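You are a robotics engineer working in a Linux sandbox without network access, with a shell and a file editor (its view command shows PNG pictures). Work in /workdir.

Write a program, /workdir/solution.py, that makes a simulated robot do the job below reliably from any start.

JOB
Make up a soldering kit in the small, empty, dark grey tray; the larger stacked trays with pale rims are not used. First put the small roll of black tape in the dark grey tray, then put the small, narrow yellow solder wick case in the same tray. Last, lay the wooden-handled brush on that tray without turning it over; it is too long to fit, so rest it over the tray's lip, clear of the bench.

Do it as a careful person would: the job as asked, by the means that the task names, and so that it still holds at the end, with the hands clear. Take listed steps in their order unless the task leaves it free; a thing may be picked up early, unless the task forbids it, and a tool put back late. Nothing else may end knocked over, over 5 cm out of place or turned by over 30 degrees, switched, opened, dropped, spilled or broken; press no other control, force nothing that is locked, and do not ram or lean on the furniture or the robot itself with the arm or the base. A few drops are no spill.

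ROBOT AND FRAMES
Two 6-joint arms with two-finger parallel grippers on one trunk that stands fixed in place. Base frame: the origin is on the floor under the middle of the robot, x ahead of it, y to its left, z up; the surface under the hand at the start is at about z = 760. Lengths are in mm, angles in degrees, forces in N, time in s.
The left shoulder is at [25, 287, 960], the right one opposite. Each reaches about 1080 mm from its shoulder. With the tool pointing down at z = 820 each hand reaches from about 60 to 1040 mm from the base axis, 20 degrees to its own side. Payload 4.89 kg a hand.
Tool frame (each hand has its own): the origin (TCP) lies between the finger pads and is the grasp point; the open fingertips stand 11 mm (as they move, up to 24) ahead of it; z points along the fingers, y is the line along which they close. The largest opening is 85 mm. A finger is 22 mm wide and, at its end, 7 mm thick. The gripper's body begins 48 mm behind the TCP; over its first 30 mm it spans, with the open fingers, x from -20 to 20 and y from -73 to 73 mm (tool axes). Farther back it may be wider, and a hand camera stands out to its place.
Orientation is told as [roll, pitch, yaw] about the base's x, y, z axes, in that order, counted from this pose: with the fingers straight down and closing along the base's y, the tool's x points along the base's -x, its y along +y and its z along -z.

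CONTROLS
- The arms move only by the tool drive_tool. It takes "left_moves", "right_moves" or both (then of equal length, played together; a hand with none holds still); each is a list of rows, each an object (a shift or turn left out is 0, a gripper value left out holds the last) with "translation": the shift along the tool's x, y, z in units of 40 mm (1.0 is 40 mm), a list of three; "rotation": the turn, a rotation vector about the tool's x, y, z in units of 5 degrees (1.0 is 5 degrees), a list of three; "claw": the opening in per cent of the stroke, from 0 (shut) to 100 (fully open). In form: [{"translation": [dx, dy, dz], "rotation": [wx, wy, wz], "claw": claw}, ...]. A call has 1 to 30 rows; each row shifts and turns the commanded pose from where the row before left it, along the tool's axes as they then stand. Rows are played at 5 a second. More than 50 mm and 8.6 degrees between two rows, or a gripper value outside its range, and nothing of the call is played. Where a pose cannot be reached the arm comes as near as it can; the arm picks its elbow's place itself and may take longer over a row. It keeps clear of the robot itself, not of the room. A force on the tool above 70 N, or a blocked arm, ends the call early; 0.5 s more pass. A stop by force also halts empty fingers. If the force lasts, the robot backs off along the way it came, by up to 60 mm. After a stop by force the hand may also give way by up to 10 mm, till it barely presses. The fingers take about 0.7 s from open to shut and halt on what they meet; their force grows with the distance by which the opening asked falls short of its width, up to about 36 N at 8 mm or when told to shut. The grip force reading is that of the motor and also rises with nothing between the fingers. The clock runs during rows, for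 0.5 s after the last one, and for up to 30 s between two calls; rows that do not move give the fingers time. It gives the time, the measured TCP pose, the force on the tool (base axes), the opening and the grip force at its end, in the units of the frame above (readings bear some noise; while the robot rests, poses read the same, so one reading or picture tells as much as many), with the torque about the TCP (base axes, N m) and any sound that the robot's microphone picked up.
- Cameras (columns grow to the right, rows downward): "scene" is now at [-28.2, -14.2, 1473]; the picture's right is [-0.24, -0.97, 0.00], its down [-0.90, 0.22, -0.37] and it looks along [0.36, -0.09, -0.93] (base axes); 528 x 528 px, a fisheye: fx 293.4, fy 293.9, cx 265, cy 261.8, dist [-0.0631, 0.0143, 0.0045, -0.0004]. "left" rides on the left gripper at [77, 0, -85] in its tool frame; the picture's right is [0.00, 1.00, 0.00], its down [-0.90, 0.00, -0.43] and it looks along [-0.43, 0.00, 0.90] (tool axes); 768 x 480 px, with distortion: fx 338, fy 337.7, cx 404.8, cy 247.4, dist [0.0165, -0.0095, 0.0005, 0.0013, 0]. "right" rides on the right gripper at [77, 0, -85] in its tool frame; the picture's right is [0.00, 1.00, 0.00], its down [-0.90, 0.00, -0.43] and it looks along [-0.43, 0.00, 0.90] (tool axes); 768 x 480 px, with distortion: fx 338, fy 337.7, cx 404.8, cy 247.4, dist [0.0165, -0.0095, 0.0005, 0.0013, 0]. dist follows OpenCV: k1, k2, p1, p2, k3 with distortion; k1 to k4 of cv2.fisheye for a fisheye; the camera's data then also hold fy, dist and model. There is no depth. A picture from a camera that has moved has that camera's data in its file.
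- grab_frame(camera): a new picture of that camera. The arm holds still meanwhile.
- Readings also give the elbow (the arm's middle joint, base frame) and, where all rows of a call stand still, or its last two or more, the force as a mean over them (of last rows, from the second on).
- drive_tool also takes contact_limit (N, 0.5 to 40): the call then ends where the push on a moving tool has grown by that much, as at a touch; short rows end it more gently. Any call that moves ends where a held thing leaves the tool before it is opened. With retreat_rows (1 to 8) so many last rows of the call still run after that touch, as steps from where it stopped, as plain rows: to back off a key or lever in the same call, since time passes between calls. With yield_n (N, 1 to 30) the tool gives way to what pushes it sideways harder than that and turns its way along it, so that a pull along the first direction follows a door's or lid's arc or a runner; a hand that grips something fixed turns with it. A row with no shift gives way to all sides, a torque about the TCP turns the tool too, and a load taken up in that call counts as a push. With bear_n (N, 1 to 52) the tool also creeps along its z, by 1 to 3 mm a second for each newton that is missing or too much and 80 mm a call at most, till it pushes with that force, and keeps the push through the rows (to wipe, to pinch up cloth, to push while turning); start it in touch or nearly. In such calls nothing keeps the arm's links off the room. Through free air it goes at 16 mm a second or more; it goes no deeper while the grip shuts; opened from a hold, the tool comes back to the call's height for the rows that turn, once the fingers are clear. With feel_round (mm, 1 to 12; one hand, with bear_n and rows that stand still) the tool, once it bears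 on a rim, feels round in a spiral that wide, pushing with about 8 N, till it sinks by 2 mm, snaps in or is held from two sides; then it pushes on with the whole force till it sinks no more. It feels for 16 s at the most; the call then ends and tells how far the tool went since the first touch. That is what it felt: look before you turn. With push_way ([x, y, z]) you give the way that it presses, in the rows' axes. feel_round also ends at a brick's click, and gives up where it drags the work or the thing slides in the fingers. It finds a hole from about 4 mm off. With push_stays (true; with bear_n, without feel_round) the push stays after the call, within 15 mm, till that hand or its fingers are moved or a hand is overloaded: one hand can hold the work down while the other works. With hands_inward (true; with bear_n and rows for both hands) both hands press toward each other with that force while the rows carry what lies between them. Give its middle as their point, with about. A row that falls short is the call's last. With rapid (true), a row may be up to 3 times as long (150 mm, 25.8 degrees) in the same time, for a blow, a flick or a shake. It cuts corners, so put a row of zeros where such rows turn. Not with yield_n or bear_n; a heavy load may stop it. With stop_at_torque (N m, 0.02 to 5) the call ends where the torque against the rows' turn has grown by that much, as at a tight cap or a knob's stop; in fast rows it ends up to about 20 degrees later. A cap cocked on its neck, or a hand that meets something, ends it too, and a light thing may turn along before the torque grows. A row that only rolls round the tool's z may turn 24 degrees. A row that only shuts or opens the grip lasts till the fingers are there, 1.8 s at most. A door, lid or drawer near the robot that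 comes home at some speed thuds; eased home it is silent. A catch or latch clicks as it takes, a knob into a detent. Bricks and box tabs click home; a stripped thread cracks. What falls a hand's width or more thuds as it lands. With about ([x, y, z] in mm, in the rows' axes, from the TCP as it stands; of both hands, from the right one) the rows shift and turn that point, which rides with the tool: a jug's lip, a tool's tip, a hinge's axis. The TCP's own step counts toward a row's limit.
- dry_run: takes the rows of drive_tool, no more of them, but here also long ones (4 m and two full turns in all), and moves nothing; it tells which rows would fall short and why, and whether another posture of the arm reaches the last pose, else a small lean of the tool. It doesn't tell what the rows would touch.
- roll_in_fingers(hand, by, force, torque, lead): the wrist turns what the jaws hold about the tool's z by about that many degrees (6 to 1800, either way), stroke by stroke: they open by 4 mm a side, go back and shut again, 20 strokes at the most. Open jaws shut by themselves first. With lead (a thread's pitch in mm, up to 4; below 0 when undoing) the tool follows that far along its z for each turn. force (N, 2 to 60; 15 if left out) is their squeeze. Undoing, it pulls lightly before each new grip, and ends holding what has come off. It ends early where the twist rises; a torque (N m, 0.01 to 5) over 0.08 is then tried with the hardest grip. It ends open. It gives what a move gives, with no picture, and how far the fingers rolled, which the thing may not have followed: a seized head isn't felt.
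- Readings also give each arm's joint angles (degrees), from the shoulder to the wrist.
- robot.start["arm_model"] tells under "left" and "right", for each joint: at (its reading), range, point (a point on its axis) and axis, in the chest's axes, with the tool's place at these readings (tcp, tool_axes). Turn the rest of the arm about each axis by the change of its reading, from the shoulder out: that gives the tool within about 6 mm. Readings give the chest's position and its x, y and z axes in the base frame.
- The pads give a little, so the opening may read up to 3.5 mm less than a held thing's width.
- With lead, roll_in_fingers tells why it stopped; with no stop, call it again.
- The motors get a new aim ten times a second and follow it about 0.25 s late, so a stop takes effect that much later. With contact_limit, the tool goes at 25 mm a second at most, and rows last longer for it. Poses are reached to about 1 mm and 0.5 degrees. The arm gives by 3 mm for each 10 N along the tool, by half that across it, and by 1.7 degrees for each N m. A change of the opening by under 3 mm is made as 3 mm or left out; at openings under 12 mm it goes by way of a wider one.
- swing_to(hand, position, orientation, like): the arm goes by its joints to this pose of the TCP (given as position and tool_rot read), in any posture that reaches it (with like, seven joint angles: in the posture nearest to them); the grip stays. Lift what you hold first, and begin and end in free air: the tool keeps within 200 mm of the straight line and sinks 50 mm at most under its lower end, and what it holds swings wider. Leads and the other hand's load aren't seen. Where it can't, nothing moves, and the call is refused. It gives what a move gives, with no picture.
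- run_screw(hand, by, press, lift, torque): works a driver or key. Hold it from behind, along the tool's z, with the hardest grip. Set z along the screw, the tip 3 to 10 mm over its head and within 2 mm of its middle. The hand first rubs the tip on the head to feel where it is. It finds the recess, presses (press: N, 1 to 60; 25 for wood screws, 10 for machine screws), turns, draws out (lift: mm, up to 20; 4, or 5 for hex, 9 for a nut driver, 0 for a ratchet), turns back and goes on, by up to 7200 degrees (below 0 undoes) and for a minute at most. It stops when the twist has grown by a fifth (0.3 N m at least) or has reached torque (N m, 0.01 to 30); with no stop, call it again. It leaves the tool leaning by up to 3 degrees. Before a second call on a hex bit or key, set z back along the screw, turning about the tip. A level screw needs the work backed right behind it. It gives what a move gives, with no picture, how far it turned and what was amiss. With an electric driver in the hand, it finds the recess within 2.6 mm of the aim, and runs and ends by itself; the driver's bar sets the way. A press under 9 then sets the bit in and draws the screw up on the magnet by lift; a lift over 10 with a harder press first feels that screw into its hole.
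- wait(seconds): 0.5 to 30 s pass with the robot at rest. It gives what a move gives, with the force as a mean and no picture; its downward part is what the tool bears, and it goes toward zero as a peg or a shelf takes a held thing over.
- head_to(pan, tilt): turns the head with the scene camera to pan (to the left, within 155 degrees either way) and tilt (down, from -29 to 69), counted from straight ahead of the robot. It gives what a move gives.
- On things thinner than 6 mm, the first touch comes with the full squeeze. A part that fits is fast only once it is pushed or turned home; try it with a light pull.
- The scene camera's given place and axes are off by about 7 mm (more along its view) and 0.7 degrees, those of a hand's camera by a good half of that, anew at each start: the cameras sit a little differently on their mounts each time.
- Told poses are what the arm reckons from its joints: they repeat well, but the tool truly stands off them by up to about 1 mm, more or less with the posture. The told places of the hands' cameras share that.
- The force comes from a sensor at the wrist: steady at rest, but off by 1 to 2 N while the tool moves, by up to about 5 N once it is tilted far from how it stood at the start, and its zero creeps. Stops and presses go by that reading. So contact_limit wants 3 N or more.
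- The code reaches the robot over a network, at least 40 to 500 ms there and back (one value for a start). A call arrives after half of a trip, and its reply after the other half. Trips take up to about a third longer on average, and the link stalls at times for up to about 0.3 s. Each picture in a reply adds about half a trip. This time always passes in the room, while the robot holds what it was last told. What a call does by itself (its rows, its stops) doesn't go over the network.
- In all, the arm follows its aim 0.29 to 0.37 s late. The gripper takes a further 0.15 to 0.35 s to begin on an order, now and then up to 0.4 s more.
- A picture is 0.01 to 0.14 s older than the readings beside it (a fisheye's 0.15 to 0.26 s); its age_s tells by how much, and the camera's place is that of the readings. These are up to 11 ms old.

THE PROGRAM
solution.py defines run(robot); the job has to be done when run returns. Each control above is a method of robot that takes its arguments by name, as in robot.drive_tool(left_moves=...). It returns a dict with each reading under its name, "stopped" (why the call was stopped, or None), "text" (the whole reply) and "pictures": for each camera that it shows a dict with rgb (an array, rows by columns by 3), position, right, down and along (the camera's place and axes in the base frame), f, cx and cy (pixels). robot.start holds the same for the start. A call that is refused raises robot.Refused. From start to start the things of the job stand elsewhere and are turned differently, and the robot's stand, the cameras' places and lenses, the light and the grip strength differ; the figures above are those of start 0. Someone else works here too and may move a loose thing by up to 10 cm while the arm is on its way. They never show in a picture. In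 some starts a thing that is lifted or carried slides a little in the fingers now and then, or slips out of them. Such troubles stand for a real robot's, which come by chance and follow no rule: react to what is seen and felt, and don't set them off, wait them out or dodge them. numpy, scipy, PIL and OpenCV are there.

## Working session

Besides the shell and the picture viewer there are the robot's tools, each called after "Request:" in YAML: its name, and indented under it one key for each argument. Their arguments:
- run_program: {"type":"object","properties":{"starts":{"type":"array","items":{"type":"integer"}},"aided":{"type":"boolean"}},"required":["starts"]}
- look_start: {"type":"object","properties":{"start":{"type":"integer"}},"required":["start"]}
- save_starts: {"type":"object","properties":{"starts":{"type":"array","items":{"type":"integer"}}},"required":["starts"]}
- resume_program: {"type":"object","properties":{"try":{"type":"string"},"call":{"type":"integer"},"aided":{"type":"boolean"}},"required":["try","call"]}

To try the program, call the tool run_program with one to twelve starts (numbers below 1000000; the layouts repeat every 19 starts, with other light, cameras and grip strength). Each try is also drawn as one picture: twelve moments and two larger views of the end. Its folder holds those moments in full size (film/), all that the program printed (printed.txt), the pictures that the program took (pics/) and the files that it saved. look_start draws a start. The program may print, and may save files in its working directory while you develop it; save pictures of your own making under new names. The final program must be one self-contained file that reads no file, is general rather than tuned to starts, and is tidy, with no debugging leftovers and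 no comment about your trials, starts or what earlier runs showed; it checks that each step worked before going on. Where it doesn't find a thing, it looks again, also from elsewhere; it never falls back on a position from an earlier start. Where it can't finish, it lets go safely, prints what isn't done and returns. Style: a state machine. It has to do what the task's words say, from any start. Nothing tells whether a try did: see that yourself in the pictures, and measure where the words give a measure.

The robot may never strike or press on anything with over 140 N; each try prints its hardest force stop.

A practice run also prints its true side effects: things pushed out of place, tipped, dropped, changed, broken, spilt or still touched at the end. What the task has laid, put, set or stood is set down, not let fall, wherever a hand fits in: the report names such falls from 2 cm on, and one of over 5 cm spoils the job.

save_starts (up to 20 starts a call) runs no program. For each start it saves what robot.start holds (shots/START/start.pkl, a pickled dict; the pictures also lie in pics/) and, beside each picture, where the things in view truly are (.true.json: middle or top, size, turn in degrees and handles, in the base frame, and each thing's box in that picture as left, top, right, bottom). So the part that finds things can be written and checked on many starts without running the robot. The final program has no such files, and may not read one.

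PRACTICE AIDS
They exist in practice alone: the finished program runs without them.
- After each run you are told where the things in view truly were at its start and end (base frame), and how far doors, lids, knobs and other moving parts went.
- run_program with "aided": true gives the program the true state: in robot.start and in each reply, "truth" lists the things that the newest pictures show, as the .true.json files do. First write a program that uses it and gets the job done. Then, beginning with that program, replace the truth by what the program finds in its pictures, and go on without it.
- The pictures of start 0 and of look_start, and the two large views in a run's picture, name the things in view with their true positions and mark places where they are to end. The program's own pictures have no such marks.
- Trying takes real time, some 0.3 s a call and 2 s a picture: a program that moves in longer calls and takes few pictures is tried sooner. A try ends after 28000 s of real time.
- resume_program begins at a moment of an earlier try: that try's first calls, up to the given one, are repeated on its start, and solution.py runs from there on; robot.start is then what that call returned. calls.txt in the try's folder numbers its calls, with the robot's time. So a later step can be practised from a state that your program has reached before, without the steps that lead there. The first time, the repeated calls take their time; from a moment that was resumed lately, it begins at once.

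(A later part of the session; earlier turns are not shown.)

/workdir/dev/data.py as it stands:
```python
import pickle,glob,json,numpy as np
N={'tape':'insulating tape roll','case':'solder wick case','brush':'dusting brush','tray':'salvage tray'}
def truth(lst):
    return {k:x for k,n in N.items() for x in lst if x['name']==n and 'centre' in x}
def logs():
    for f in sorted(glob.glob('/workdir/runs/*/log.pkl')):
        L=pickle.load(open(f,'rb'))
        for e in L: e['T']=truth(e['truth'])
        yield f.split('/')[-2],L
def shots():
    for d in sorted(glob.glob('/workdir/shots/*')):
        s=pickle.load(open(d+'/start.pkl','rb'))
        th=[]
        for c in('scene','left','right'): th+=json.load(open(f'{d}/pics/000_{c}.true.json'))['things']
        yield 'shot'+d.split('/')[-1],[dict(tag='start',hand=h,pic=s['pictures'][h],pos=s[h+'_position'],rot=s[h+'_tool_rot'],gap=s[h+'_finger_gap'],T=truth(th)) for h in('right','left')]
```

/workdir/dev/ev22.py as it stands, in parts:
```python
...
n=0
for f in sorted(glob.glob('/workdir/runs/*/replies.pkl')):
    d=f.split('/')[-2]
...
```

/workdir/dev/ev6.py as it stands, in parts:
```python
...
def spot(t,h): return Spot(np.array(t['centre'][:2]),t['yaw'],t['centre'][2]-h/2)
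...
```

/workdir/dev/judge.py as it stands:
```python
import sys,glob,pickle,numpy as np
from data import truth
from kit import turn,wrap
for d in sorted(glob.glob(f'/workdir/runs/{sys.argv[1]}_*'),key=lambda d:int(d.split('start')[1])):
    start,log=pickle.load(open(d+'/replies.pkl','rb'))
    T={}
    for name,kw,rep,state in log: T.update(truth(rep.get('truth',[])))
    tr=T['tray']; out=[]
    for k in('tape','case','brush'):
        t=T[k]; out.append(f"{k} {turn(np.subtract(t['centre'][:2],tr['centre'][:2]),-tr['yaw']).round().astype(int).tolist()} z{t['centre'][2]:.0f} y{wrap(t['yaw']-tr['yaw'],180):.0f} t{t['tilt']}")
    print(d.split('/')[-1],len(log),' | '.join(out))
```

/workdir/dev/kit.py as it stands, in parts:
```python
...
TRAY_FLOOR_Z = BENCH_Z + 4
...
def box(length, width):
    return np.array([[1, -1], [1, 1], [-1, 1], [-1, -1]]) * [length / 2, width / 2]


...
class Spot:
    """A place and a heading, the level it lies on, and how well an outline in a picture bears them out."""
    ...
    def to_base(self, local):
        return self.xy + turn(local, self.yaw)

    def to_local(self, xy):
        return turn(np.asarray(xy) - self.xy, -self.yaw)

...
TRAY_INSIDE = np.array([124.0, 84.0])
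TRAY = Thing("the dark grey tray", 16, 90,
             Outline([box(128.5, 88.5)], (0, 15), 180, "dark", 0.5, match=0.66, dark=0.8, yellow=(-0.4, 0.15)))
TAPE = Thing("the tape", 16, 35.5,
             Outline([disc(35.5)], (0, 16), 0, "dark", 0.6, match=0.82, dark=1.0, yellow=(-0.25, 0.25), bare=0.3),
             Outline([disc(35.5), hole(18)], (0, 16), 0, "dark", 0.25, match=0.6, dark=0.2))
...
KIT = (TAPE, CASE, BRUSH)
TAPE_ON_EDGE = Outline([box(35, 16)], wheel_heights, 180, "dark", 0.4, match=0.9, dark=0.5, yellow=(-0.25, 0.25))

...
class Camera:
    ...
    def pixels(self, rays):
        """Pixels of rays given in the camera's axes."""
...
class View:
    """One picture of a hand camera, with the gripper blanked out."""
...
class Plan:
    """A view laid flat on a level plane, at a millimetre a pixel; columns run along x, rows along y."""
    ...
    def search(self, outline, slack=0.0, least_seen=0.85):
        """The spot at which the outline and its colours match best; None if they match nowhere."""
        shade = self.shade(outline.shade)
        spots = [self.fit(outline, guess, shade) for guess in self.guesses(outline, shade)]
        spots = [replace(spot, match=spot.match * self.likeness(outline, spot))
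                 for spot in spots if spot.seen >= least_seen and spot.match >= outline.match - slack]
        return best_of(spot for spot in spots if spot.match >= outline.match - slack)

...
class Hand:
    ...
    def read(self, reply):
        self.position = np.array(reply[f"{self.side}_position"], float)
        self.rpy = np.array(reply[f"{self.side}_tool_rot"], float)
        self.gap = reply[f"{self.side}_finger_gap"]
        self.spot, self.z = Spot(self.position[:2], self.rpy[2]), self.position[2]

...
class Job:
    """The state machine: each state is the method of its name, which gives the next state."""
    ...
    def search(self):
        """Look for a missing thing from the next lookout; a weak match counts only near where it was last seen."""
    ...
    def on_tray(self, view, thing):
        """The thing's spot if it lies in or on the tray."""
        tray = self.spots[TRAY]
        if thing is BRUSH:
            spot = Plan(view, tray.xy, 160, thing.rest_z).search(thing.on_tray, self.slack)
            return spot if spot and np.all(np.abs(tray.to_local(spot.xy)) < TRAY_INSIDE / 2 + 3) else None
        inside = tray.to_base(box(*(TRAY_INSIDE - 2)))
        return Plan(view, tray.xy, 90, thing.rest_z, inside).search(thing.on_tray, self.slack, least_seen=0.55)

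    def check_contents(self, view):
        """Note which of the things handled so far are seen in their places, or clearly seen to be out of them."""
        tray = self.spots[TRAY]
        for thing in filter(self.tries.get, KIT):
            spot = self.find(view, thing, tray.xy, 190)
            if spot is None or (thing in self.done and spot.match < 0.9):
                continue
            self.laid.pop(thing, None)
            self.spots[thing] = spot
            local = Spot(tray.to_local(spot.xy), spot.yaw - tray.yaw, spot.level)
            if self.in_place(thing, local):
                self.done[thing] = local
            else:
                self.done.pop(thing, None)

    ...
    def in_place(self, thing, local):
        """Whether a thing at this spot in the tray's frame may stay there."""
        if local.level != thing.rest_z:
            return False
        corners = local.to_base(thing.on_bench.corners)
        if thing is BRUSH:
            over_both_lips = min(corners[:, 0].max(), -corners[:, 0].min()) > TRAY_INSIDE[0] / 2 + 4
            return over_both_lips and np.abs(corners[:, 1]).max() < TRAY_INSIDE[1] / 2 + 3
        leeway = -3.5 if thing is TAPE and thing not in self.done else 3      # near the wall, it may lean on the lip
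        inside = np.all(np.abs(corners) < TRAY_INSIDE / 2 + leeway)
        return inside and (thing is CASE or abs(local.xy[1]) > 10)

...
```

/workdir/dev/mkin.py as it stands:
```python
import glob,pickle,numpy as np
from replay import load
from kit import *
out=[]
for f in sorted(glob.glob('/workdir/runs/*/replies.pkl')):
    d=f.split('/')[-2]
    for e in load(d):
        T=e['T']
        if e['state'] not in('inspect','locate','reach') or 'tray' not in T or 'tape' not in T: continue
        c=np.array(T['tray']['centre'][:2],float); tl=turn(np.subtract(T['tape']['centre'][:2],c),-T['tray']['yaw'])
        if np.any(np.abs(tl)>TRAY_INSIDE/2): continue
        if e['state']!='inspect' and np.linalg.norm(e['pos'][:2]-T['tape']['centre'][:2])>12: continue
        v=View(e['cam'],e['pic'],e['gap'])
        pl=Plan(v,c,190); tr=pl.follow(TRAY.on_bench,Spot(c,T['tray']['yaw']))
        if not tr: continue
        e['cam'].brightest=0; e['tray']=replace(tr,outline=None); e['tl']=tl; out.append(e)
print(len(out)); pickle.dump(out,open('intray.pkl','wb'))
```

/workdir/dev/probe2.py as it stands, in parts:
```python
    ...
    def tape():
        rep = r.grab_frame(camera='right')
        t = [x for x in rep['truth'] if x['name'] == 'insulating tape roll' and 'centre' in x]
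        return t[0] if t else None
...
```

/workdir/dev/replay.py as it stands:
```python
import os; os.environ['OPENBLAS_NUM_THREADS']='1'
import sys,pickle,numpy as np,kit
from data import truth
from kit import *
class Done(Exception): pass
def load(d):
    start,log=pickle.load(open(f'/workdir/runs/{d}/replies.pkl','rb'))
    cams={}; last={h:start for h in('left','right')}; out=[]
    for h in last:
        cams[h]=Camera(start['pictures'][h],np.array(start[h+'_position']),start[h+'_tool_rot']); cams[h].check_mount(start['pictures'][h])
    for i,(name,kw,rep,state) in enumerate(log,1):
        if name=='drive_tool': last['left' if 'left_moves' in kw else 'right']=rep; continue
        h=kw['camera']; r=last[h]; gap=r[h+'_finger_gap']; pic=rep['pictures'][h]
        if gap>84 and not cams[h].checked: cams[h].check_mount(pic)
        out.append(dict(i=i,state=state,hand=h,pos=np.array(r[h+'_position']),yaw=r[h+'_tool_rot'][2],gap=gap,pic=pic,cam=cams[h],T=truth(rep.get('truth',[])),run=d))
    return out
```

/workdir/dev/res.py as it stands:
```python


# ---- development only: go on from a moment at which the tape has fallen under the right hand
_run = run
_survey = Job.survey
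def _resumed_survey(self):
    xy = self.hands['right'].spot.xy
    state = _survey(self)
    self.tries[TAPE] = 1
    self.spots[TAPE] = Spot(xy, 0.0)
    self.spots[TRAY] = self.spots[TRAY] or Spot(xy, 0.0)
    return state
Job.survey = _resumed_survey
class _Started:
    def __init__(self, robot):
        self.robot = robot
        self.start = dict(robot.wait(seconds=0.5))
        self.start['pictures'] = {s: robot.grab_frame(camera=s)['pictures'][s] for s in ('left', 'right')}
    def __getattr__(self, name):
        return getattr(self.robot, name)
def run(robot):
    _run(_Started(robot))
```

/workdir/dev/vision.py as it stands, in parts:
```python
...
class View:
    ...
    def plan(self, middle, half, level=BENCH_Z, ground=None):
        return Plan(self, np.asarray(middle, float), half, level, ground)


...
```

```bash
cd /workdir/dev; python tr.py 028_start50 42 60 | cut -c1-250; python mkin.py; cat > ev23.py <<'E'
import pickle,numpy as np,cv2
from kit import *
S=pickle.load(open('intray.pkl','rb')); U=[];F=[];tiles=[]
for e in S:
    T=e['T']; tr=e['tray']
    if e['state']=='reach': continue
    v=View(e['cam'],e['pic'],e['gap']); xy=tr.to_base(e['tl'])
    inside=tr.to_base(box(*(TRAY_INSIDE-2)))
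    pl=Plan(v,tr.xy,90,TRAY_FLOOR_Z,inside)
    f=pl.search(TAPE.on_tray,0.3,least_seen=.55)
    u=Plan(v,xy,150).search(TAPE_ON_EDGE,0.5); u2=pl.search(TAPE_ON_EDGE,0.5,least_seen=.55)
    m=lambda s: round(float(s.match),2) if s and np.linalg.norm(s.xy-xy)<15 else 0
    up=60<T['tape']['tilt']<120
    (U if up else F).append((m(u),m(u2),m(f)))
    if up or m(u)>0.8:
        print('UP' if up else 'flat',e['run'],e['i'],e['state'],e['tl'].round(),T['tape']['tilt'],m(u),m(u2),m(f))
        px=v.camera.pixels((np.array([*xy,778.])-v.origin)@v.axes.T)
        im=cv2.getRectSubPix(e['pic']['rgb'],(110,110),(float(px[0]),float(px[1])))
        im=np.uint8(255*(cv2.resize(im,(200,200),interpolation=cv2.INTER_CUBIC)/255.)**.5)
        cv2.putText(im,f"{e['run'][:3]}_{e['run'][9:]} {e['i']} {m(u)} {m(f)}",(3,14),0,.45,(255,0,0),1); tiles.append(im)
F=np.array(F); print(len(F),'flat: edge',np.sort(F[:,0])[-8:],'edge2',np.sort(F[:,1])[-8:],'diff',np.sort(F[:,0]-F[:,2])[-8:].round(2),np.sort(F[:,1]-F[:,2])[-8:].round(2))
tiles=tiles[:21]
while len(tiles)%7 or not tiles: tiles.append(np.zeros((200,200,3),np.uint8))
cv2.imwrite('z.png',np.vstack([np.hstack(tiles[i:i+7]) for i in range(0,len(tiles),7)])[...,::-1])
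E
python ev23.py
```

```text
43 carry -> CARRY brush l [ 578 -145 820] -11 gap 18 ([505, 164], 38, 760, 1.0, 1.0) ('held', -0.1) || tape [560, -151, 772] y86 t180 L[24, 17] ; case [617, -124, 768] y169 t0 L[-27, -19] ; brush [579, -147, 803] y-11 t0 L[6, 10] ; tray [587, -138, 7
45 carry -> SET_DOWN brush l [ 582 -158 819] -10 gap 18 ([505, 164], 38, 760, 1.0, 1.0) ('held', 0.2) || brush [583, -159, 802] y-10 t0 L[0, 21]
52 set_down -> INSPECT dark l [ 581 -157 940] -10 gap 26 ([586, -136], 169, 760, 1.0, 0.41) || STOP z804 F[0, 0, 1] ; brush [583, -158, 786] y-10 t0 L[0, 20]
54 inspect -> FINISH dark l [ 586 -136 939] -13 gap 85 ([586, -135], 169, 760, 0.79, 1.0) || brush [583, -158, 786] y-10 t5 L[0, 20]
55 finish -> END dark l [ 280 480 1099] -0.3 gap 85 ([586, -135], 169, 760, 0.79, 1.0) || 
377
UP 006_start50 33 locate [ 22. -12.] 90 1.0 1.0 0.31
UP 006_start50 37 locate [ 22. -12.] 90 1.0 1.0 0
UP 006_start50 44 locate [ 22. -12.] 90 1.0 1.0 0
UP 006_start50 49 locate [ 22. -12.] 90 1.0 1.0 0
UP 006_start50 54 locate [ 22. -12.] 90 1.0 1.0 0.32
UP 006_start50 60 locate [ 22. -12.] 90 1.0 1.0 0.32
UP 006_start50 67 inspect [ 22. -12.] 90 0.97 0.97 0.39
UP 006_start50 69 locate [ 22. -12.] 90 1.0 1.0 0.31
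UP 006_start50 73 locate [ 22. -12.] 90 1.0 1.0 0.31
UP 006_start50 82 locate [ 22. -12.] 90 1.0 1.0 0
UP 006_start50 86 locate [ 22. -12.] 90 1.0 1.0 0
UP 006_start50 92 locate [ 22. -12.] 90 1.0 1.0 0
UP 006_start50 97 locate [ 22. -12.] 90 1.0 1.0 0.3
UP 006_start50 101 locate [ 22. -12.] 90 1.0 1.0 0.33
UP 006_start50 107 locate [ 22. -12.] 90 1.0 1.0 0
UP 006_start50 129 inspect [22. 10.] 90 0.95 0.95 0.49
UP 006_start50 131 locate [22. 10.] 90 1.0 1.0 0.4
UP 006_start50 135 locate [22. 10.] 90 1.0 1.0 0.38
UP 006_start50 141 locate [22. 10.] 90 1.0 1.0 0.37
UP 006_start50 146 locate [22. 10.] 90 1.0 1.0 0
UP 006_start50 150 locate [22. 10.] 90 1.0 1.0 0.31
UP 006_start50 156 locate [22. 10.] 90 1.0 1.0 0.33
UP 006_start50 161 locate [22. 10.] 90 0.99 1.0 0.41
UP 006_start50 165 locate [22. 10.] 90 1.0 1.0 0.4
UP 006_start50 171 locate [22. 10.] 90 1.0 1.0 0.37
UP 006_start50 191 inspect [25. 31.] 90 0.84 0.82 0
UP 006_start50 194 locate [25. 31.] 90 0.61 1.0 0
UP 006_start50 198 locate [25. 31.] 90 0.79 1.0 0
UP 006_start50 204 locate [25. 31.] 90 1.0 1.0 0
UP 006_start50 210 locate [25. 31.] 90 0.79 1.0 0
UP 006_start50 214 locate [25. 31.] 90 1.0 1.0 0.46
UP 006_start50 228 locate [25. 31.] 90 0.8 1.0 0
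UP 006_start50 234 locate [25. 31.] 90 1.0 1.0 0
UP 006_start50 240 locate [25. 31.] 90 0.68 1.0 0
UP 006_start50 244 locate [25. 31.] 90 0.99 1.0 0
UP 011_start50 36 inspect [3. 9.] 90 1.0 1.0 0.49
UP 011_start50 38 locate [3. 9.] 90 1.0 1.0 0.52
UP 011_start50 42 locate [3. 9.] 90 1.0 1.0 0.52
UP 011_start50 50 locate [3. 9.] 90 1.0 1.0 0.54
UP 011_start50 54 locate [3. 9.] 90 1.0 1.0 0.53
UP 011_start50 58 locate [3. 9.] 90 1.0 1.0 0.5
UP 011_start50 71 locate [3. 9.] 90 1.0 1.0 0.47
flat 016_start104 43 inspect [27. 26.] 22 0.82 0.77 0.9
UP 028_start50 7 inspect [ 22. -15.] 90 0.88 0.92 0.62
UP 028_start50 29 inspect [ 22. -15.] 90 0.89 0.92 0.52
300 flat: edge [0.72 0.74 0.74 0.74 0.75 0.75 0.78 0.82] edge2 [0.78 0.79 0.79 0.79 0.79 0.8  0.8  0.84] diff [-0.08 -0.06  0.    0.01  0.01  0.02  0.08  0.62] [-0.05 -0.01  0.01  0.02  0.04  0.07  0.09  0.59]
```

View /workdir/dev/z.png

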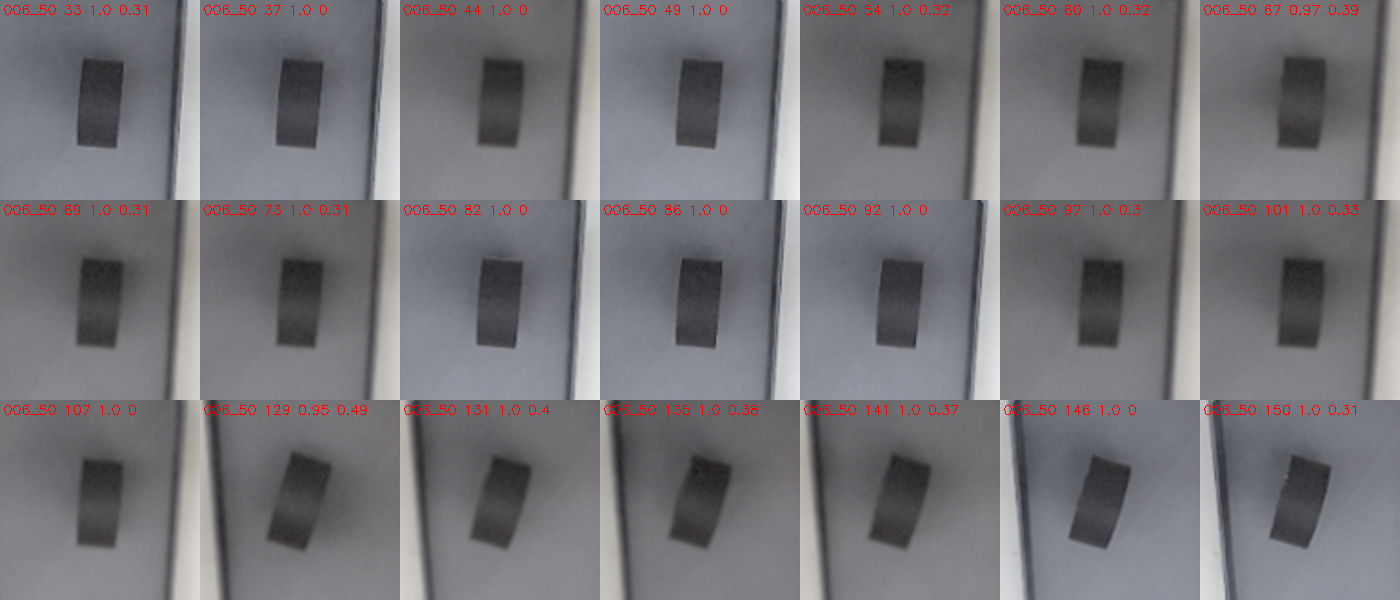

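```bash
cd /workdir/dev; cat > ev24.py <<'E'
import glob,numpy as np
from replay import load
from kit import *
n=0; M=[]
for f in sorted(glob.glob('/workdir/runs/*/replies.pkl')):
    d=f.split('/')[-2]; tape=None; placed=0
    for e in load(d):
        T=e['T']
        if 'tape' in T: tape=T['tape']
        if 'tray' in T: tray=T['tray']
        if e['state'] not in('inspect','locate','search') or tape is None or e['i']<9 and e['state']!='locate': continue
        if 'case' in T and np.linalg.norm(np.subtract(T['case']['centre'][:2],tray['centre'][:2]))<60: continue
        xy=np.array(tape['centre'][:2],float)
        if e['state']=='locate' and np.linalg.norm(e['pos'][:2]-xy)>60: continue
        n+=1
        s=Plan(View(e['cam'],e['pic'],e['gap']),xy,150).search(TAPE_ON_EDGE,0.15)
        if s and not(60<tape['tilt']<120 and np.linalg.norm(s.xy-xy)<15): M.append((round(float(s.match),2),d,e['i'],e['state'],round(float(np.linalg.norm(s.xy-xy))),tape['tilt'],'tape' in T))
print(n); [print(m) for m in sorted(M)[::-1][:14]]
E
time python ev24.py
```

```text
521
(1.0, '012_start96', 28, 'inspect', 11, 0, True)
(1.0, '010_start88', 145, 'search', 6, 0, True)
(1.0, '010_start88', 81, 'search', 9, 0, True)
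(1.0, '009_start80', 32, 'search', 9, 0, True)
(1.0, '007_start50', 113, 'search', 4, 180, True)
(0.99, '010_start88', 123, 'search', 6, 0, True)
(0.96, '017_start108', 91, 'search', 8, 0, True)
(0.94, '006_start42', 35, 'search', 6, 180, True)
(0.85, '007_start50', 125, 'search', 8, 180, True)
(0.84, '017_start108', 58, 'search', 7, 0, True)
(0.84, '010_start88', 111, 'search', 10, 0, True)
(0.83, '007_start55', 86, 'inspect', 5, 30, True)
(0.83, '007_start50', 97, 'search', 9, 180, True)
(0.81, '017_start108', 86, 'search', 8, 0, True)
real	3m50.531s
user	3m2.811s
sys	0m50.563s
```

```bash
cd /workdir/dev; sed -i 's/wheel_heights, 180, "dark", 0.4, match=0.9,/wheel_heights, 180, "dark", 0.4, match=0.85,/' kit.py; grep -n "^TAPE_ON_EDGE" kit.py; awk '{ if (length>m) m=length } END {print m}' kit.py; cat kit.py tail.py res.py > ../solution.py
```

```text
167:TAPE_ON_EDGE = Outline([box(35, 16)], wheel_heights, 180, "dark", 0.4, match=0.85, dark=0.5, yellow=(-0.25, 0.25))
117
```

Request:
resume_program:
  try: "007_start50"
  call: 22
  aided: true

```text
start 50: the program ran to its end; ended at 281 s after 109 calls; force stops 0; side effects: none; picture: runs/029_start50/film.png
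truly, at the start (base frame, mm): insulating tape roll middle [507.0, -356.0, 768.0], turned -140.0 degrees; salvage tray top [585.0, -127.0, 764.0], turned 168.0 degrees; solder wick case middle [495.0, -268.0, 764.0], turned 88.0 degrees; dusting brush middle [506.0, 164.0, 766.0], turned 38.0 degrees; salvage tray middle [585.0, -127.0, 768.0], turned 168.0 degrees; flux carton middle [726.0, 185.0, 782.0], turned 82.0 degrees; rosin lid middle [713.0, -122.0, 803.0], turned 90.0 degrees; rosin pot middle [713.0, -122.0, 779.0], turned 90.0 degrees; gel pen middle [857.0, 201.0, 815.0], turned 84.0 degrees; coin buzzer middle [728.0, -137.0, 762.0], turned 90.0 degrees; ballpoint pen middle [869.0, 207.0, 827.0], turned 89.0 degrees; glue carton middle [735.0, 293.0, 781.0], turned 85.0 degrees; pen cup middle [851.0, 214.0, 790.0], turned 90.0 degrees; mini computer middle [560.0, -632.0, 779.0], turned 90.0 degrees; marker cap middle [995.0, 5.0, 879.0], turned 90.0 degrees; red test lead middle [884.0, 316.0, 821.0]
truly, at the end (base frame, mm): insulating tape roll middle [571.0, -181.0, 772.0], turned -133.0 degrees; salvage tray top [598.0, -174.0, 764.0], turned 173.0 degrees; solder wick case middle [624.0, -158.0, 768.0], turned 171.0 degrees; dusting brush middle [600.0, -147.0, 781.0], turned -7.0 degrees; salvage tray middle [598.0, -174.0, 768.0], turned 173.0 degrees; video cord middle [450.0, -717.0, 850.0]; monitor middle [535.0, -840.0, 974.0], turned 90.0 degrees; mini computer middle [560.0, -632.0, 779.0], turned 90.0 degrees
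truly, parts that move: multimeter dial turns from 0 (shut) to 180 (open) degrees: 0 at the start, 0 to 0 on the way, 0 at the end
the tape: in place
the solder wick case: in place
the brush: in place
```

```bash
cd /workdir/dev; python tr.py 029_start50 5 42 | cut -c1-200; python judge.py 029; cp kit.py ../solution.py
```

```text
5 survey -> INSPECT dark r [ 449. -300. 1100] -0.4 gap 84 ([587, -135], 168, 760, 1.0, 1.0) || tape [567, -108, 781] y155 t90 L[22, -15] ; case [495, -268, 764] y88 t0 L[59, 157] ; brush [506, 164, 76
7 inspect -> LOCATE solde r [ 587 -134 939] -12 gap 84 ([493, -268], 88, 760, 1.0, 1.0) || 
9 locate -> REACH solde r [ 492 -267 939] -91 gap 84 ([495, -265], 87, 760, 1.0, 1.0) || 
16 reach -> GRIP solde r [ 495 -266 785] -92 gap 29 ([495, -266], 88, 760, 1.0, 1.0) || 
18 grip -> CARRY solde r [ 495 -266 821] -92 gap 10 ([495, -266], 88, 760, 1.0, 1.0) ('held', -0.1) || 
20 carry -> SET_DOWN solde r [ 613 -115 821] -11 gap 10 ([495, -266], 88, 760, 1.0, 1.0) ('held', -0.1) || case [615, -117, 801] y168 t0 L[-27, -16]
27 set_down -> INSPECT dark r [ 615 -117. 940] -11 gap 18 ([584, -126], 168, 760, 1.0, 0.39) || STOP z790 F[0, -1, 1] ; case [617, -117, 768] y169 t0 L[-29, -16]
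29 inspect -> LOCATE brush r [ 585 -126 940. ] -11 gap 85 ([508, 161], 38, 760, 1.0, 1.0) || case [617, -117, 768] y168 t0 L[-29, -16]
32 locate -> REACH brush l [508 161 939] 37 gap 85 ([505, 164], 38, 760, 0.99, 1.0) || 
39 reach -> GRIP brush l [505 164 784] 37 gap 37 ([505, 164], 38, 760, 1.0, 1.0) || 
41 grip -> CARRY brush l [505 164 820] 37 gap 18 ([505, 164], 38, 760, 1.0, 1.0) ('held', -0.1) || 
029_start50 106 tape [26, 10] z772 y54 t0 | case [-24, -19] z768 y-2 t0 | brush [1, -27] z781 y0 t1
```

```bash
cd /workdir/dev; cmp kit.py ../solution.py && echo same; python tr.py 029_start50 42 110 | cut -c1-260; cat > ev25.py <<'E'
import numpy as np
from replay import load
from kit import *
for d in('028_start50','029_start50'):
    L=load(d)
    for e in L:
        if e['state']!='inspect' or e['i']>30: continue
        v=View(e['cam'],e['pic'],e['gap']); tr=Plan(v,(585,-127),190).search(TRAY.on_bench,least_seen=.5)
        inside=tr.to_base(box(*(TRAY_INSIDE-2)))
        f=lambda s: s and (s.xy.round().tolist(),round(float(s.match),2),round(float(s.seen),2))
        print(d,e['i'],'checked',e['cam'].checked,e['cam'].shift,'tray',f(tr))
        for mid in((567,-108),(568,-90),(569,-91)):
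            print('   bench plan',mid,f(Plan(v,mid,150).search(TAPE_ON_EDGE,0.3)))
        pl=Plan(v,tr.xy,90,TRAY_FLOOR_Z,inside)
        print('   tray plan: edge',f(pl.search(TAPE_ON_EDGE,0.3,.55)),'flat',f(pl.search(TAPE.on_tray,0.3,.55)))
E
python ev25.py
```

```text
same
43 carry -> PUT_BACK brush l [ 579 -146 821] -11 gap 18 ([505, 164], 38, 760, 1.0, 1.0) ('held', 0.4) || tape [580, -165, 781] y159 t90 L[18, -11] ; case [627, -162, 768] y171 t0 L[-28, -20] ; brush [580, -147, 804] y-11 t0 L[21, -29] ; tray [597, -178, 768] y
49 put_back -> INSPECT dark l [505 164 939] 37 gap 26 ([582, -125], 168, 760, 1.0, 1.0) || STOP z785 F[0, 0, 1]
53 inspect -> LOCATE tape l [ 596 -175 940] -16 gap 85 ([587, -143], 0, 764, 0.91, 0.76) || tape [586, -146, 779] y-121 t27 L[15, -30] ; brush [507, 164, 766] y38 t0 L[131, -328]
56 locate -> REACH tape r [ 584 -140 939] -13 gap 85 ([587, -143], 0, 764, 0.7, 0.77) || 
63 reach -> GRIP tape r [ 587 -149. 793] -89 gap 45 ([586, -145], 0, 764, 0.59, 1.0) || STOP z794 F[0, 0, 1]
65 grip -> CARRY tape r [ 586 -149 825] -89 gap 34 ([586, -145], 0, 764, 0.59, 1.0) ('held', -3.7) || 
67 carry -> SET_DOWN tape r [ 570 -192 826] -97 gap 34 ([586, -145], 0, 764, 0.59, 1.0) ('held', -3.7) || tape [571, -189, 812] y-137 t31 L[24, 14] ; case [624, -162, 768] y171 t0 L[-25, -19]
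74 set_down -> INSPECT dark r [ 570. -191 939] -98 gap 42 ([598, -176], 173, 760, 1.0, 0.7) || STOP z795 F[1, 0, 1] ; tape [571, -187, 780] y-138 t31 L[25, 12]
76 inspect -> LOCATE brush r [ 598 -176 939] -16 gap 85 ([505, 164], 38, 760, 1.0, 1.0) || tape [570, -185, 772] y-133 t0 L[26, 10]
78 locate -> REACH brush r [504 164 940] 37 gap 85 ([505, 163], 38, 760, 0.99, 1.0) || 
85 reach -> GRIP brush r [505 163 784. ] 37 gap 37 ([505, 164], 38, 760, 1.0, 1.0) || 
87 grip -> CARRY brush r [505 163 820. ] 37 gap 18 ([505, 164], 38, 760, 1.0, 1.0) ('held', 0.2) || 
89 carry -> SET_DOWN brush r [ 601 -149 819] -7.7 gap 18 ([505, 164], 38, 760, 1.0, 1.0) ('held', 0.7) || brush [602, -151, 801] y-7 t0 L[-2, -27]
93 set_down -> CARRY brush r [ 597 -149 799] -7.2 gap 18 ([505, 164], 38, 760, 1.0, 1.0) ('held', 0.5) || STOP z799 F[0, 0, 1] ; brush [599, -151, 782] y-7 t1 L[1, -27]
96 carry -> SET_DOWN brush r [ 597 -149 819] -7.2 gap 18 ([505, 164], 38, 760, 1.0, 1.0) ('held', 0.5) || brush [599, -151, 802] y-7 t1 L[1, -27]
103 set_down -> INSPECT dark r [ 599. -149 940] -7.2 gap 26 ([595, -177], 172, 760, 1.0, 0.3) || STOP z800 F[0, 0, 2] ; brush [600, -151, 782] y-7 t1 L[0, -27]
105 inspect -> FINISH dark r [ 595 -177 939] -16 gap 85 ([596, -173], 173, 760, 0.79, 1.0) || tape [571, -181, 772] y-133 t0 L[26, 10] ; case [624, -158, 768] y171 t0 L[-24, -19] ; brush [600, -147, 781] y-7 t1 L[1, -27] ; tray [598, -174, 768] y173 t0 L[0, 0]
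106 finish -> END dark r [ 280 -480. 1100. ] -0.1 gap 85 ([596, -173], 173, 760, 0.79, 1.0) || 
028_start50 7 checked True [-4.   4.8  0. ] tray ([583.0, -126.0], 1.0, 1.0)
   bench plan (567, -108) ([567.0, -106.0], 0.87, 1.0)
   bench plan (568, -90) ([567.0, -106.0], 0.9, 1.0)
   bench plan (569, -91) ([567.0, -106.0], 0.88, 1.0)
   tray plan: edge ([565.0, -108.0], 0.92, 1.0) flat ([567.0, -105.0], 0.62, 1.0)
028_start50 29 checked True [-4.   4.8  0. ] tray ([583.0, -126.0], 1.0, 1.0)
   bench plan (567, -108) ([566.0, -107.0], 0.86, 1.0)
   bench plan (568, -90) ([566.0, -107.0], 0.87, 1.0)
   bench plan (569, -91) ([566.0, -107.0], 0.89, 1.0)
   tray plan: edge ([566.0, -107.0], 0.92, 1.0) flat ([567.0, -106.0], 0.52, 1.0)
029_start50 7 checked True [-4.   4.7 -0.2] tray ([583.0, -126.0], 1.0, 1.0)
   bench plan (567, -108) ([566.0, -108.0], 0.76, 1.0)
   bench plan (568, -90) ([566.0, -107.0], 0.82, 1.0)
   bench plan (569, -91) ([566.0, -107.0], 0.81, 1.0)
   tray plan: edge ([565.0, -108.0], 0.92, 1.0) flat ([567.0, -106.0], 0.63, 1.0)
029_start50 29 checked True [-4.   4.7 -0.2] tray ([583.0, -126.0], 1.0, 1.0)
   bench plan (567, -108) ([566.0, -106.0], 0.85, 1.0)
   bench plan (568, -90) ([566.0, -106.0], 0.83, 1.0)
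   bench plan (569, -91) ([566.0, -106.0], 0.84, 1.0)
   tray plan: edge ([566.0, -106.0], 0.85, 1.0) flat ([567.0, -106.0], 0.58, 1.0)
```

```bash
cd /workdir/dev; python - <<'E'
s=open('/workdir/dev/kit.py').read()
def rep(a,b):
    global s
    assert s.count(a)==1,a
    s=s.replace(a,b)
rep('''        inside = tray.to_base(box(*(TRAY_INSIDE - 2)))
        return Plan(view, tray.xy, 90, thing.rest_z, inside).search(thing.on_tray, self.slack, least_seen=0.55)
''','''        plan = Plan(view, tray.xy, 90, thing.rest_z, within=tray.to_base(box(*(TRAY_INSIDE - 2))))
        flat = plan.search(thing.on_tray, self.slack, least_seen=0.55)
        upright = plan.search(TAPE_ON_EDGE, slack=0.07, least_seen=0.55) if thing is TAPE else None
        return upright if upright and (flat is None or upright.match > flat.match + 0.15) else flat
''')
rep('''local = Spot(tray.to_local(spot.xy), spot.yaw - tray.yaw, spot.level)''','''local = replace(spot, xy=tray.to_local(spot.xy), yaw=spot.yaw - tray.yaw)''')
rep('''        if local.level != thing.rest_z:
''','''        if local.level != thing.rest_z or local.outline is TAPE_ON_EDGE:
''')
open('/workdir/dev/kit.py','w').write(s)
E
awk '{ if (length>m) m=length } END {print m}' kit.py; python mkin.py; cat > ev26.py <<'E'
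import pickle,numpy as np,collections
from kit import *
C=collections.Counter()
for e in pickle.load(open('intray.pkl','rb')):
    if e['state']=='reach': continue
    job=Job.__new__(Job); job.spots={TRAY:e['tray']}; job.slack=0.0
    s=job.on_tray(View(e['cam'],e['pic'],e['gap']),TAPE); t=e['T']['tape']['tilt']
    true='up' if 60<t<120 else 'lean' if 10<t<170 else 'flat'
    got=None if s is None else 'up' if s.outline is TAPE_ON_EDGE else 'flat'
    C[true,got]+=1
    if (true=='up')!=(got=='up') or got is None: print(e['run'],e['i'],e['state'],true,t,got,s and round(float(s.match),2))
print(C)
E
python ev26.py; cat kit.py tail.py res.py > ../solution.py
```

```text
117
385
004_start1 51 inspect flat 0 None None
005_start34 74 inspect flat 0 None None
028_start50 54 inspect flat 180 None None
Counter({('flat', 'flat'): 264, ('up', 'up'): 46, ('lean', 'flat'): 38, ('flat', None): 3})
```

Request:
resume_program:
  try: "007_start50"
  call: 22
  aided: true

```text
start 50: the program ran to its end; ended at 245 s after 88 calls; force stops 0; side effects: none; picture: runs/030_start50/film.png
truly, at the start (base frame, mm): insulating tape roll middle [507.0, -356.0, 768.0], turned -140.0 degrees; salvage tray top [585.0, -127.0, 764.0], turned 168.0 degrees; solder wick case middle [495.0, -268.0, 764.0], turned 88.0 degrees; dusting brush middle [506.0, 164.0, 766.0], turned 38.0 degrees; salvage tray middle [585.0, -127.0, 768.0], turned 168.0 degrees; flux carton middle [726.0, 185.0, 782.0], turned 82.0 degrees; rosin lid middle [713.0, -122.0, 803.0], turned 90.0 degrees; rosin pot middle [713.0, -122.0, 779.0], turned 90.0 degrees; gel pen middle [857.0, 201.0, 815.0], turned 84.0 degrees; coin buzzer middle [728.0, -137.0, 762.0], turned 90.0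 degrees; ballpoint pen middle [869.0, 207.0, 827.0], turned 89.0 degrees; glue carton middle [735.0, 293.0, 781.0], turned 85.0 degrees; pen cup middle [851.0, 214.0, 790.0], turned 90.0 degrees; mini computer middle [560.0, -632.0, 779.0], turned 90.0 degrees; marker cap middle [995.0, 5.0, 879.0], turned 90.0 degrees; red test lead middle [884.0, 316.0, 821.0]
truly, at the end (base frame, mm): insulating tape roll middle [559.0, -136.0, 772.0], turned 41.0 degrees; salvage tray top [585.0, -127.0, 764.0], turned 168.0 degrees; solder wick case middle [610.0, -148.0, 768.0], turned 167.0 degrees; dusting brush middle [589.0, -102.0, 781.0], turned -11.0 degrees; salvage tray middle [585.0, -127.0, 768.0], turned 168.0 degrees; video cord middle [450.0, -717.0, 850.0]; monitor middle [535.0, -840.0, 974.0], turned 90.0 degrees; mini computer middle [560.0, -632.0, 779.0], turned 90.0 degrees
truly, parts that move: multimeter dial turns from 0 (shut) to 180 (open) degrees: 0 at the start, 0 to 0 on the way, 0 at the end
the tape: in place
the solder wick case: in place
the brush: in place
```

```bash
cd /workdir/dev; cp kit.py ../solution.py; d=$(ls ../runs | grep start50 | tail -1); echo $d; python tr.py $d 5 48 | cut -c1-200; python judge.py ${d:0:3}
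```

```text
030_start50
5 survey -> INSPECT dark r [ 449. -300 1100] -0.3 gap 84 ([587, -135], 168, 760, 1.0, 1.0) || tape [567, -108, 781] y155 t90 L[22, -15] ; case [495, -268, 764] y88 t0 L[59, 157] ; brush [506, 164, 766
7 inspect -> LOCATE tape r [ 588 -133 940] -12 gap 84 ([565, -107], 162, 764, 0.95, 1.0) || 
9 locate -> TIP_OVER tape r [ 565. -108 939] -10 gap 84 ([567, -107], 154, 760, 1.0, 1.0) || 
15 tip_over -> INSPECT dark r [ 562 -118 940] 64 gap 0.0 ([583, -125], 168, 760, 1.0, 1.0) || 
17 inspect -> LOCATE tape r [ 583 -125 940] -12 gap 85 ([555, -127], 0, 764, 0.81, 1.0) || tape [558, -128, 772] y83 t180 L[26, 7]
19 locate -> REACH tape r [ 556 -127 940. ] -12 gap 85 ([556, -126], 0, 764, 0.82, 1.0) || 
26 reach -> GRIP tape r [ 556 -126 788] -58 gap 45 ([557, -126], 0, 764, 0.8, 1.0) || 
28 grip -> CARRY tape r [ 556 -126 819] -58 gap 34 ([557, -126], 0, 764, 0.8, 1.0) ('held', 0.2) || 
30 carry -> SET_DOWN tape r [ 555 -137 820] -100 gap 34 ([557, -126], 0, 764, 0.8, 1.0) ('held', 0.2) || tape [556, -139, 804] y40 t180 L[26, 18]
37 set_down -> INSPECT dark r [ 558 -134 940. ] -100 gap 42 ([586, -125], 169, 760, 1.0, 0.62) || STOP z788 F[0, -1, 1] ; tape [559, -136, 772] y41 t180 L[24, 14]
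39 inspect -> LOCATE solde r [ 585 -125 940. ] -12 gap 85 ([493, -268], 88, 760, 1.0, 1.0) || 
41 locate -> REACH solde r [ 493 -268 940] -91 gap 85 ([495, -265], 87, 760, 1.0, 1.0) || 
48 reach -> GRIP solde r [ 495 -266 784] -93 gap 29 ([495, -265], 88, 760, 1.0, 1.0) || 
030_start50 85 tape [24, 14] z772 y53 t180 | case [-29, 15] z768 y-1 t0 | brush [1, -25] z781 y1 t1
```

```bash
cd /workdir; cmp dev/kit.py solution.py && echo same; wc solution.py; ls runs | tail -20
```

```text
same
  950  5378 45729 solution.py
018_start113
019_start107
019_start109
019_start114
019_start115
019_start116
020_start108
020_start117
020_start118
020_start119
021_start107
022_start107
023_start107
024_start107
025_start107
026_start107
027_start109
028_start50
029_start50
030_start50
```

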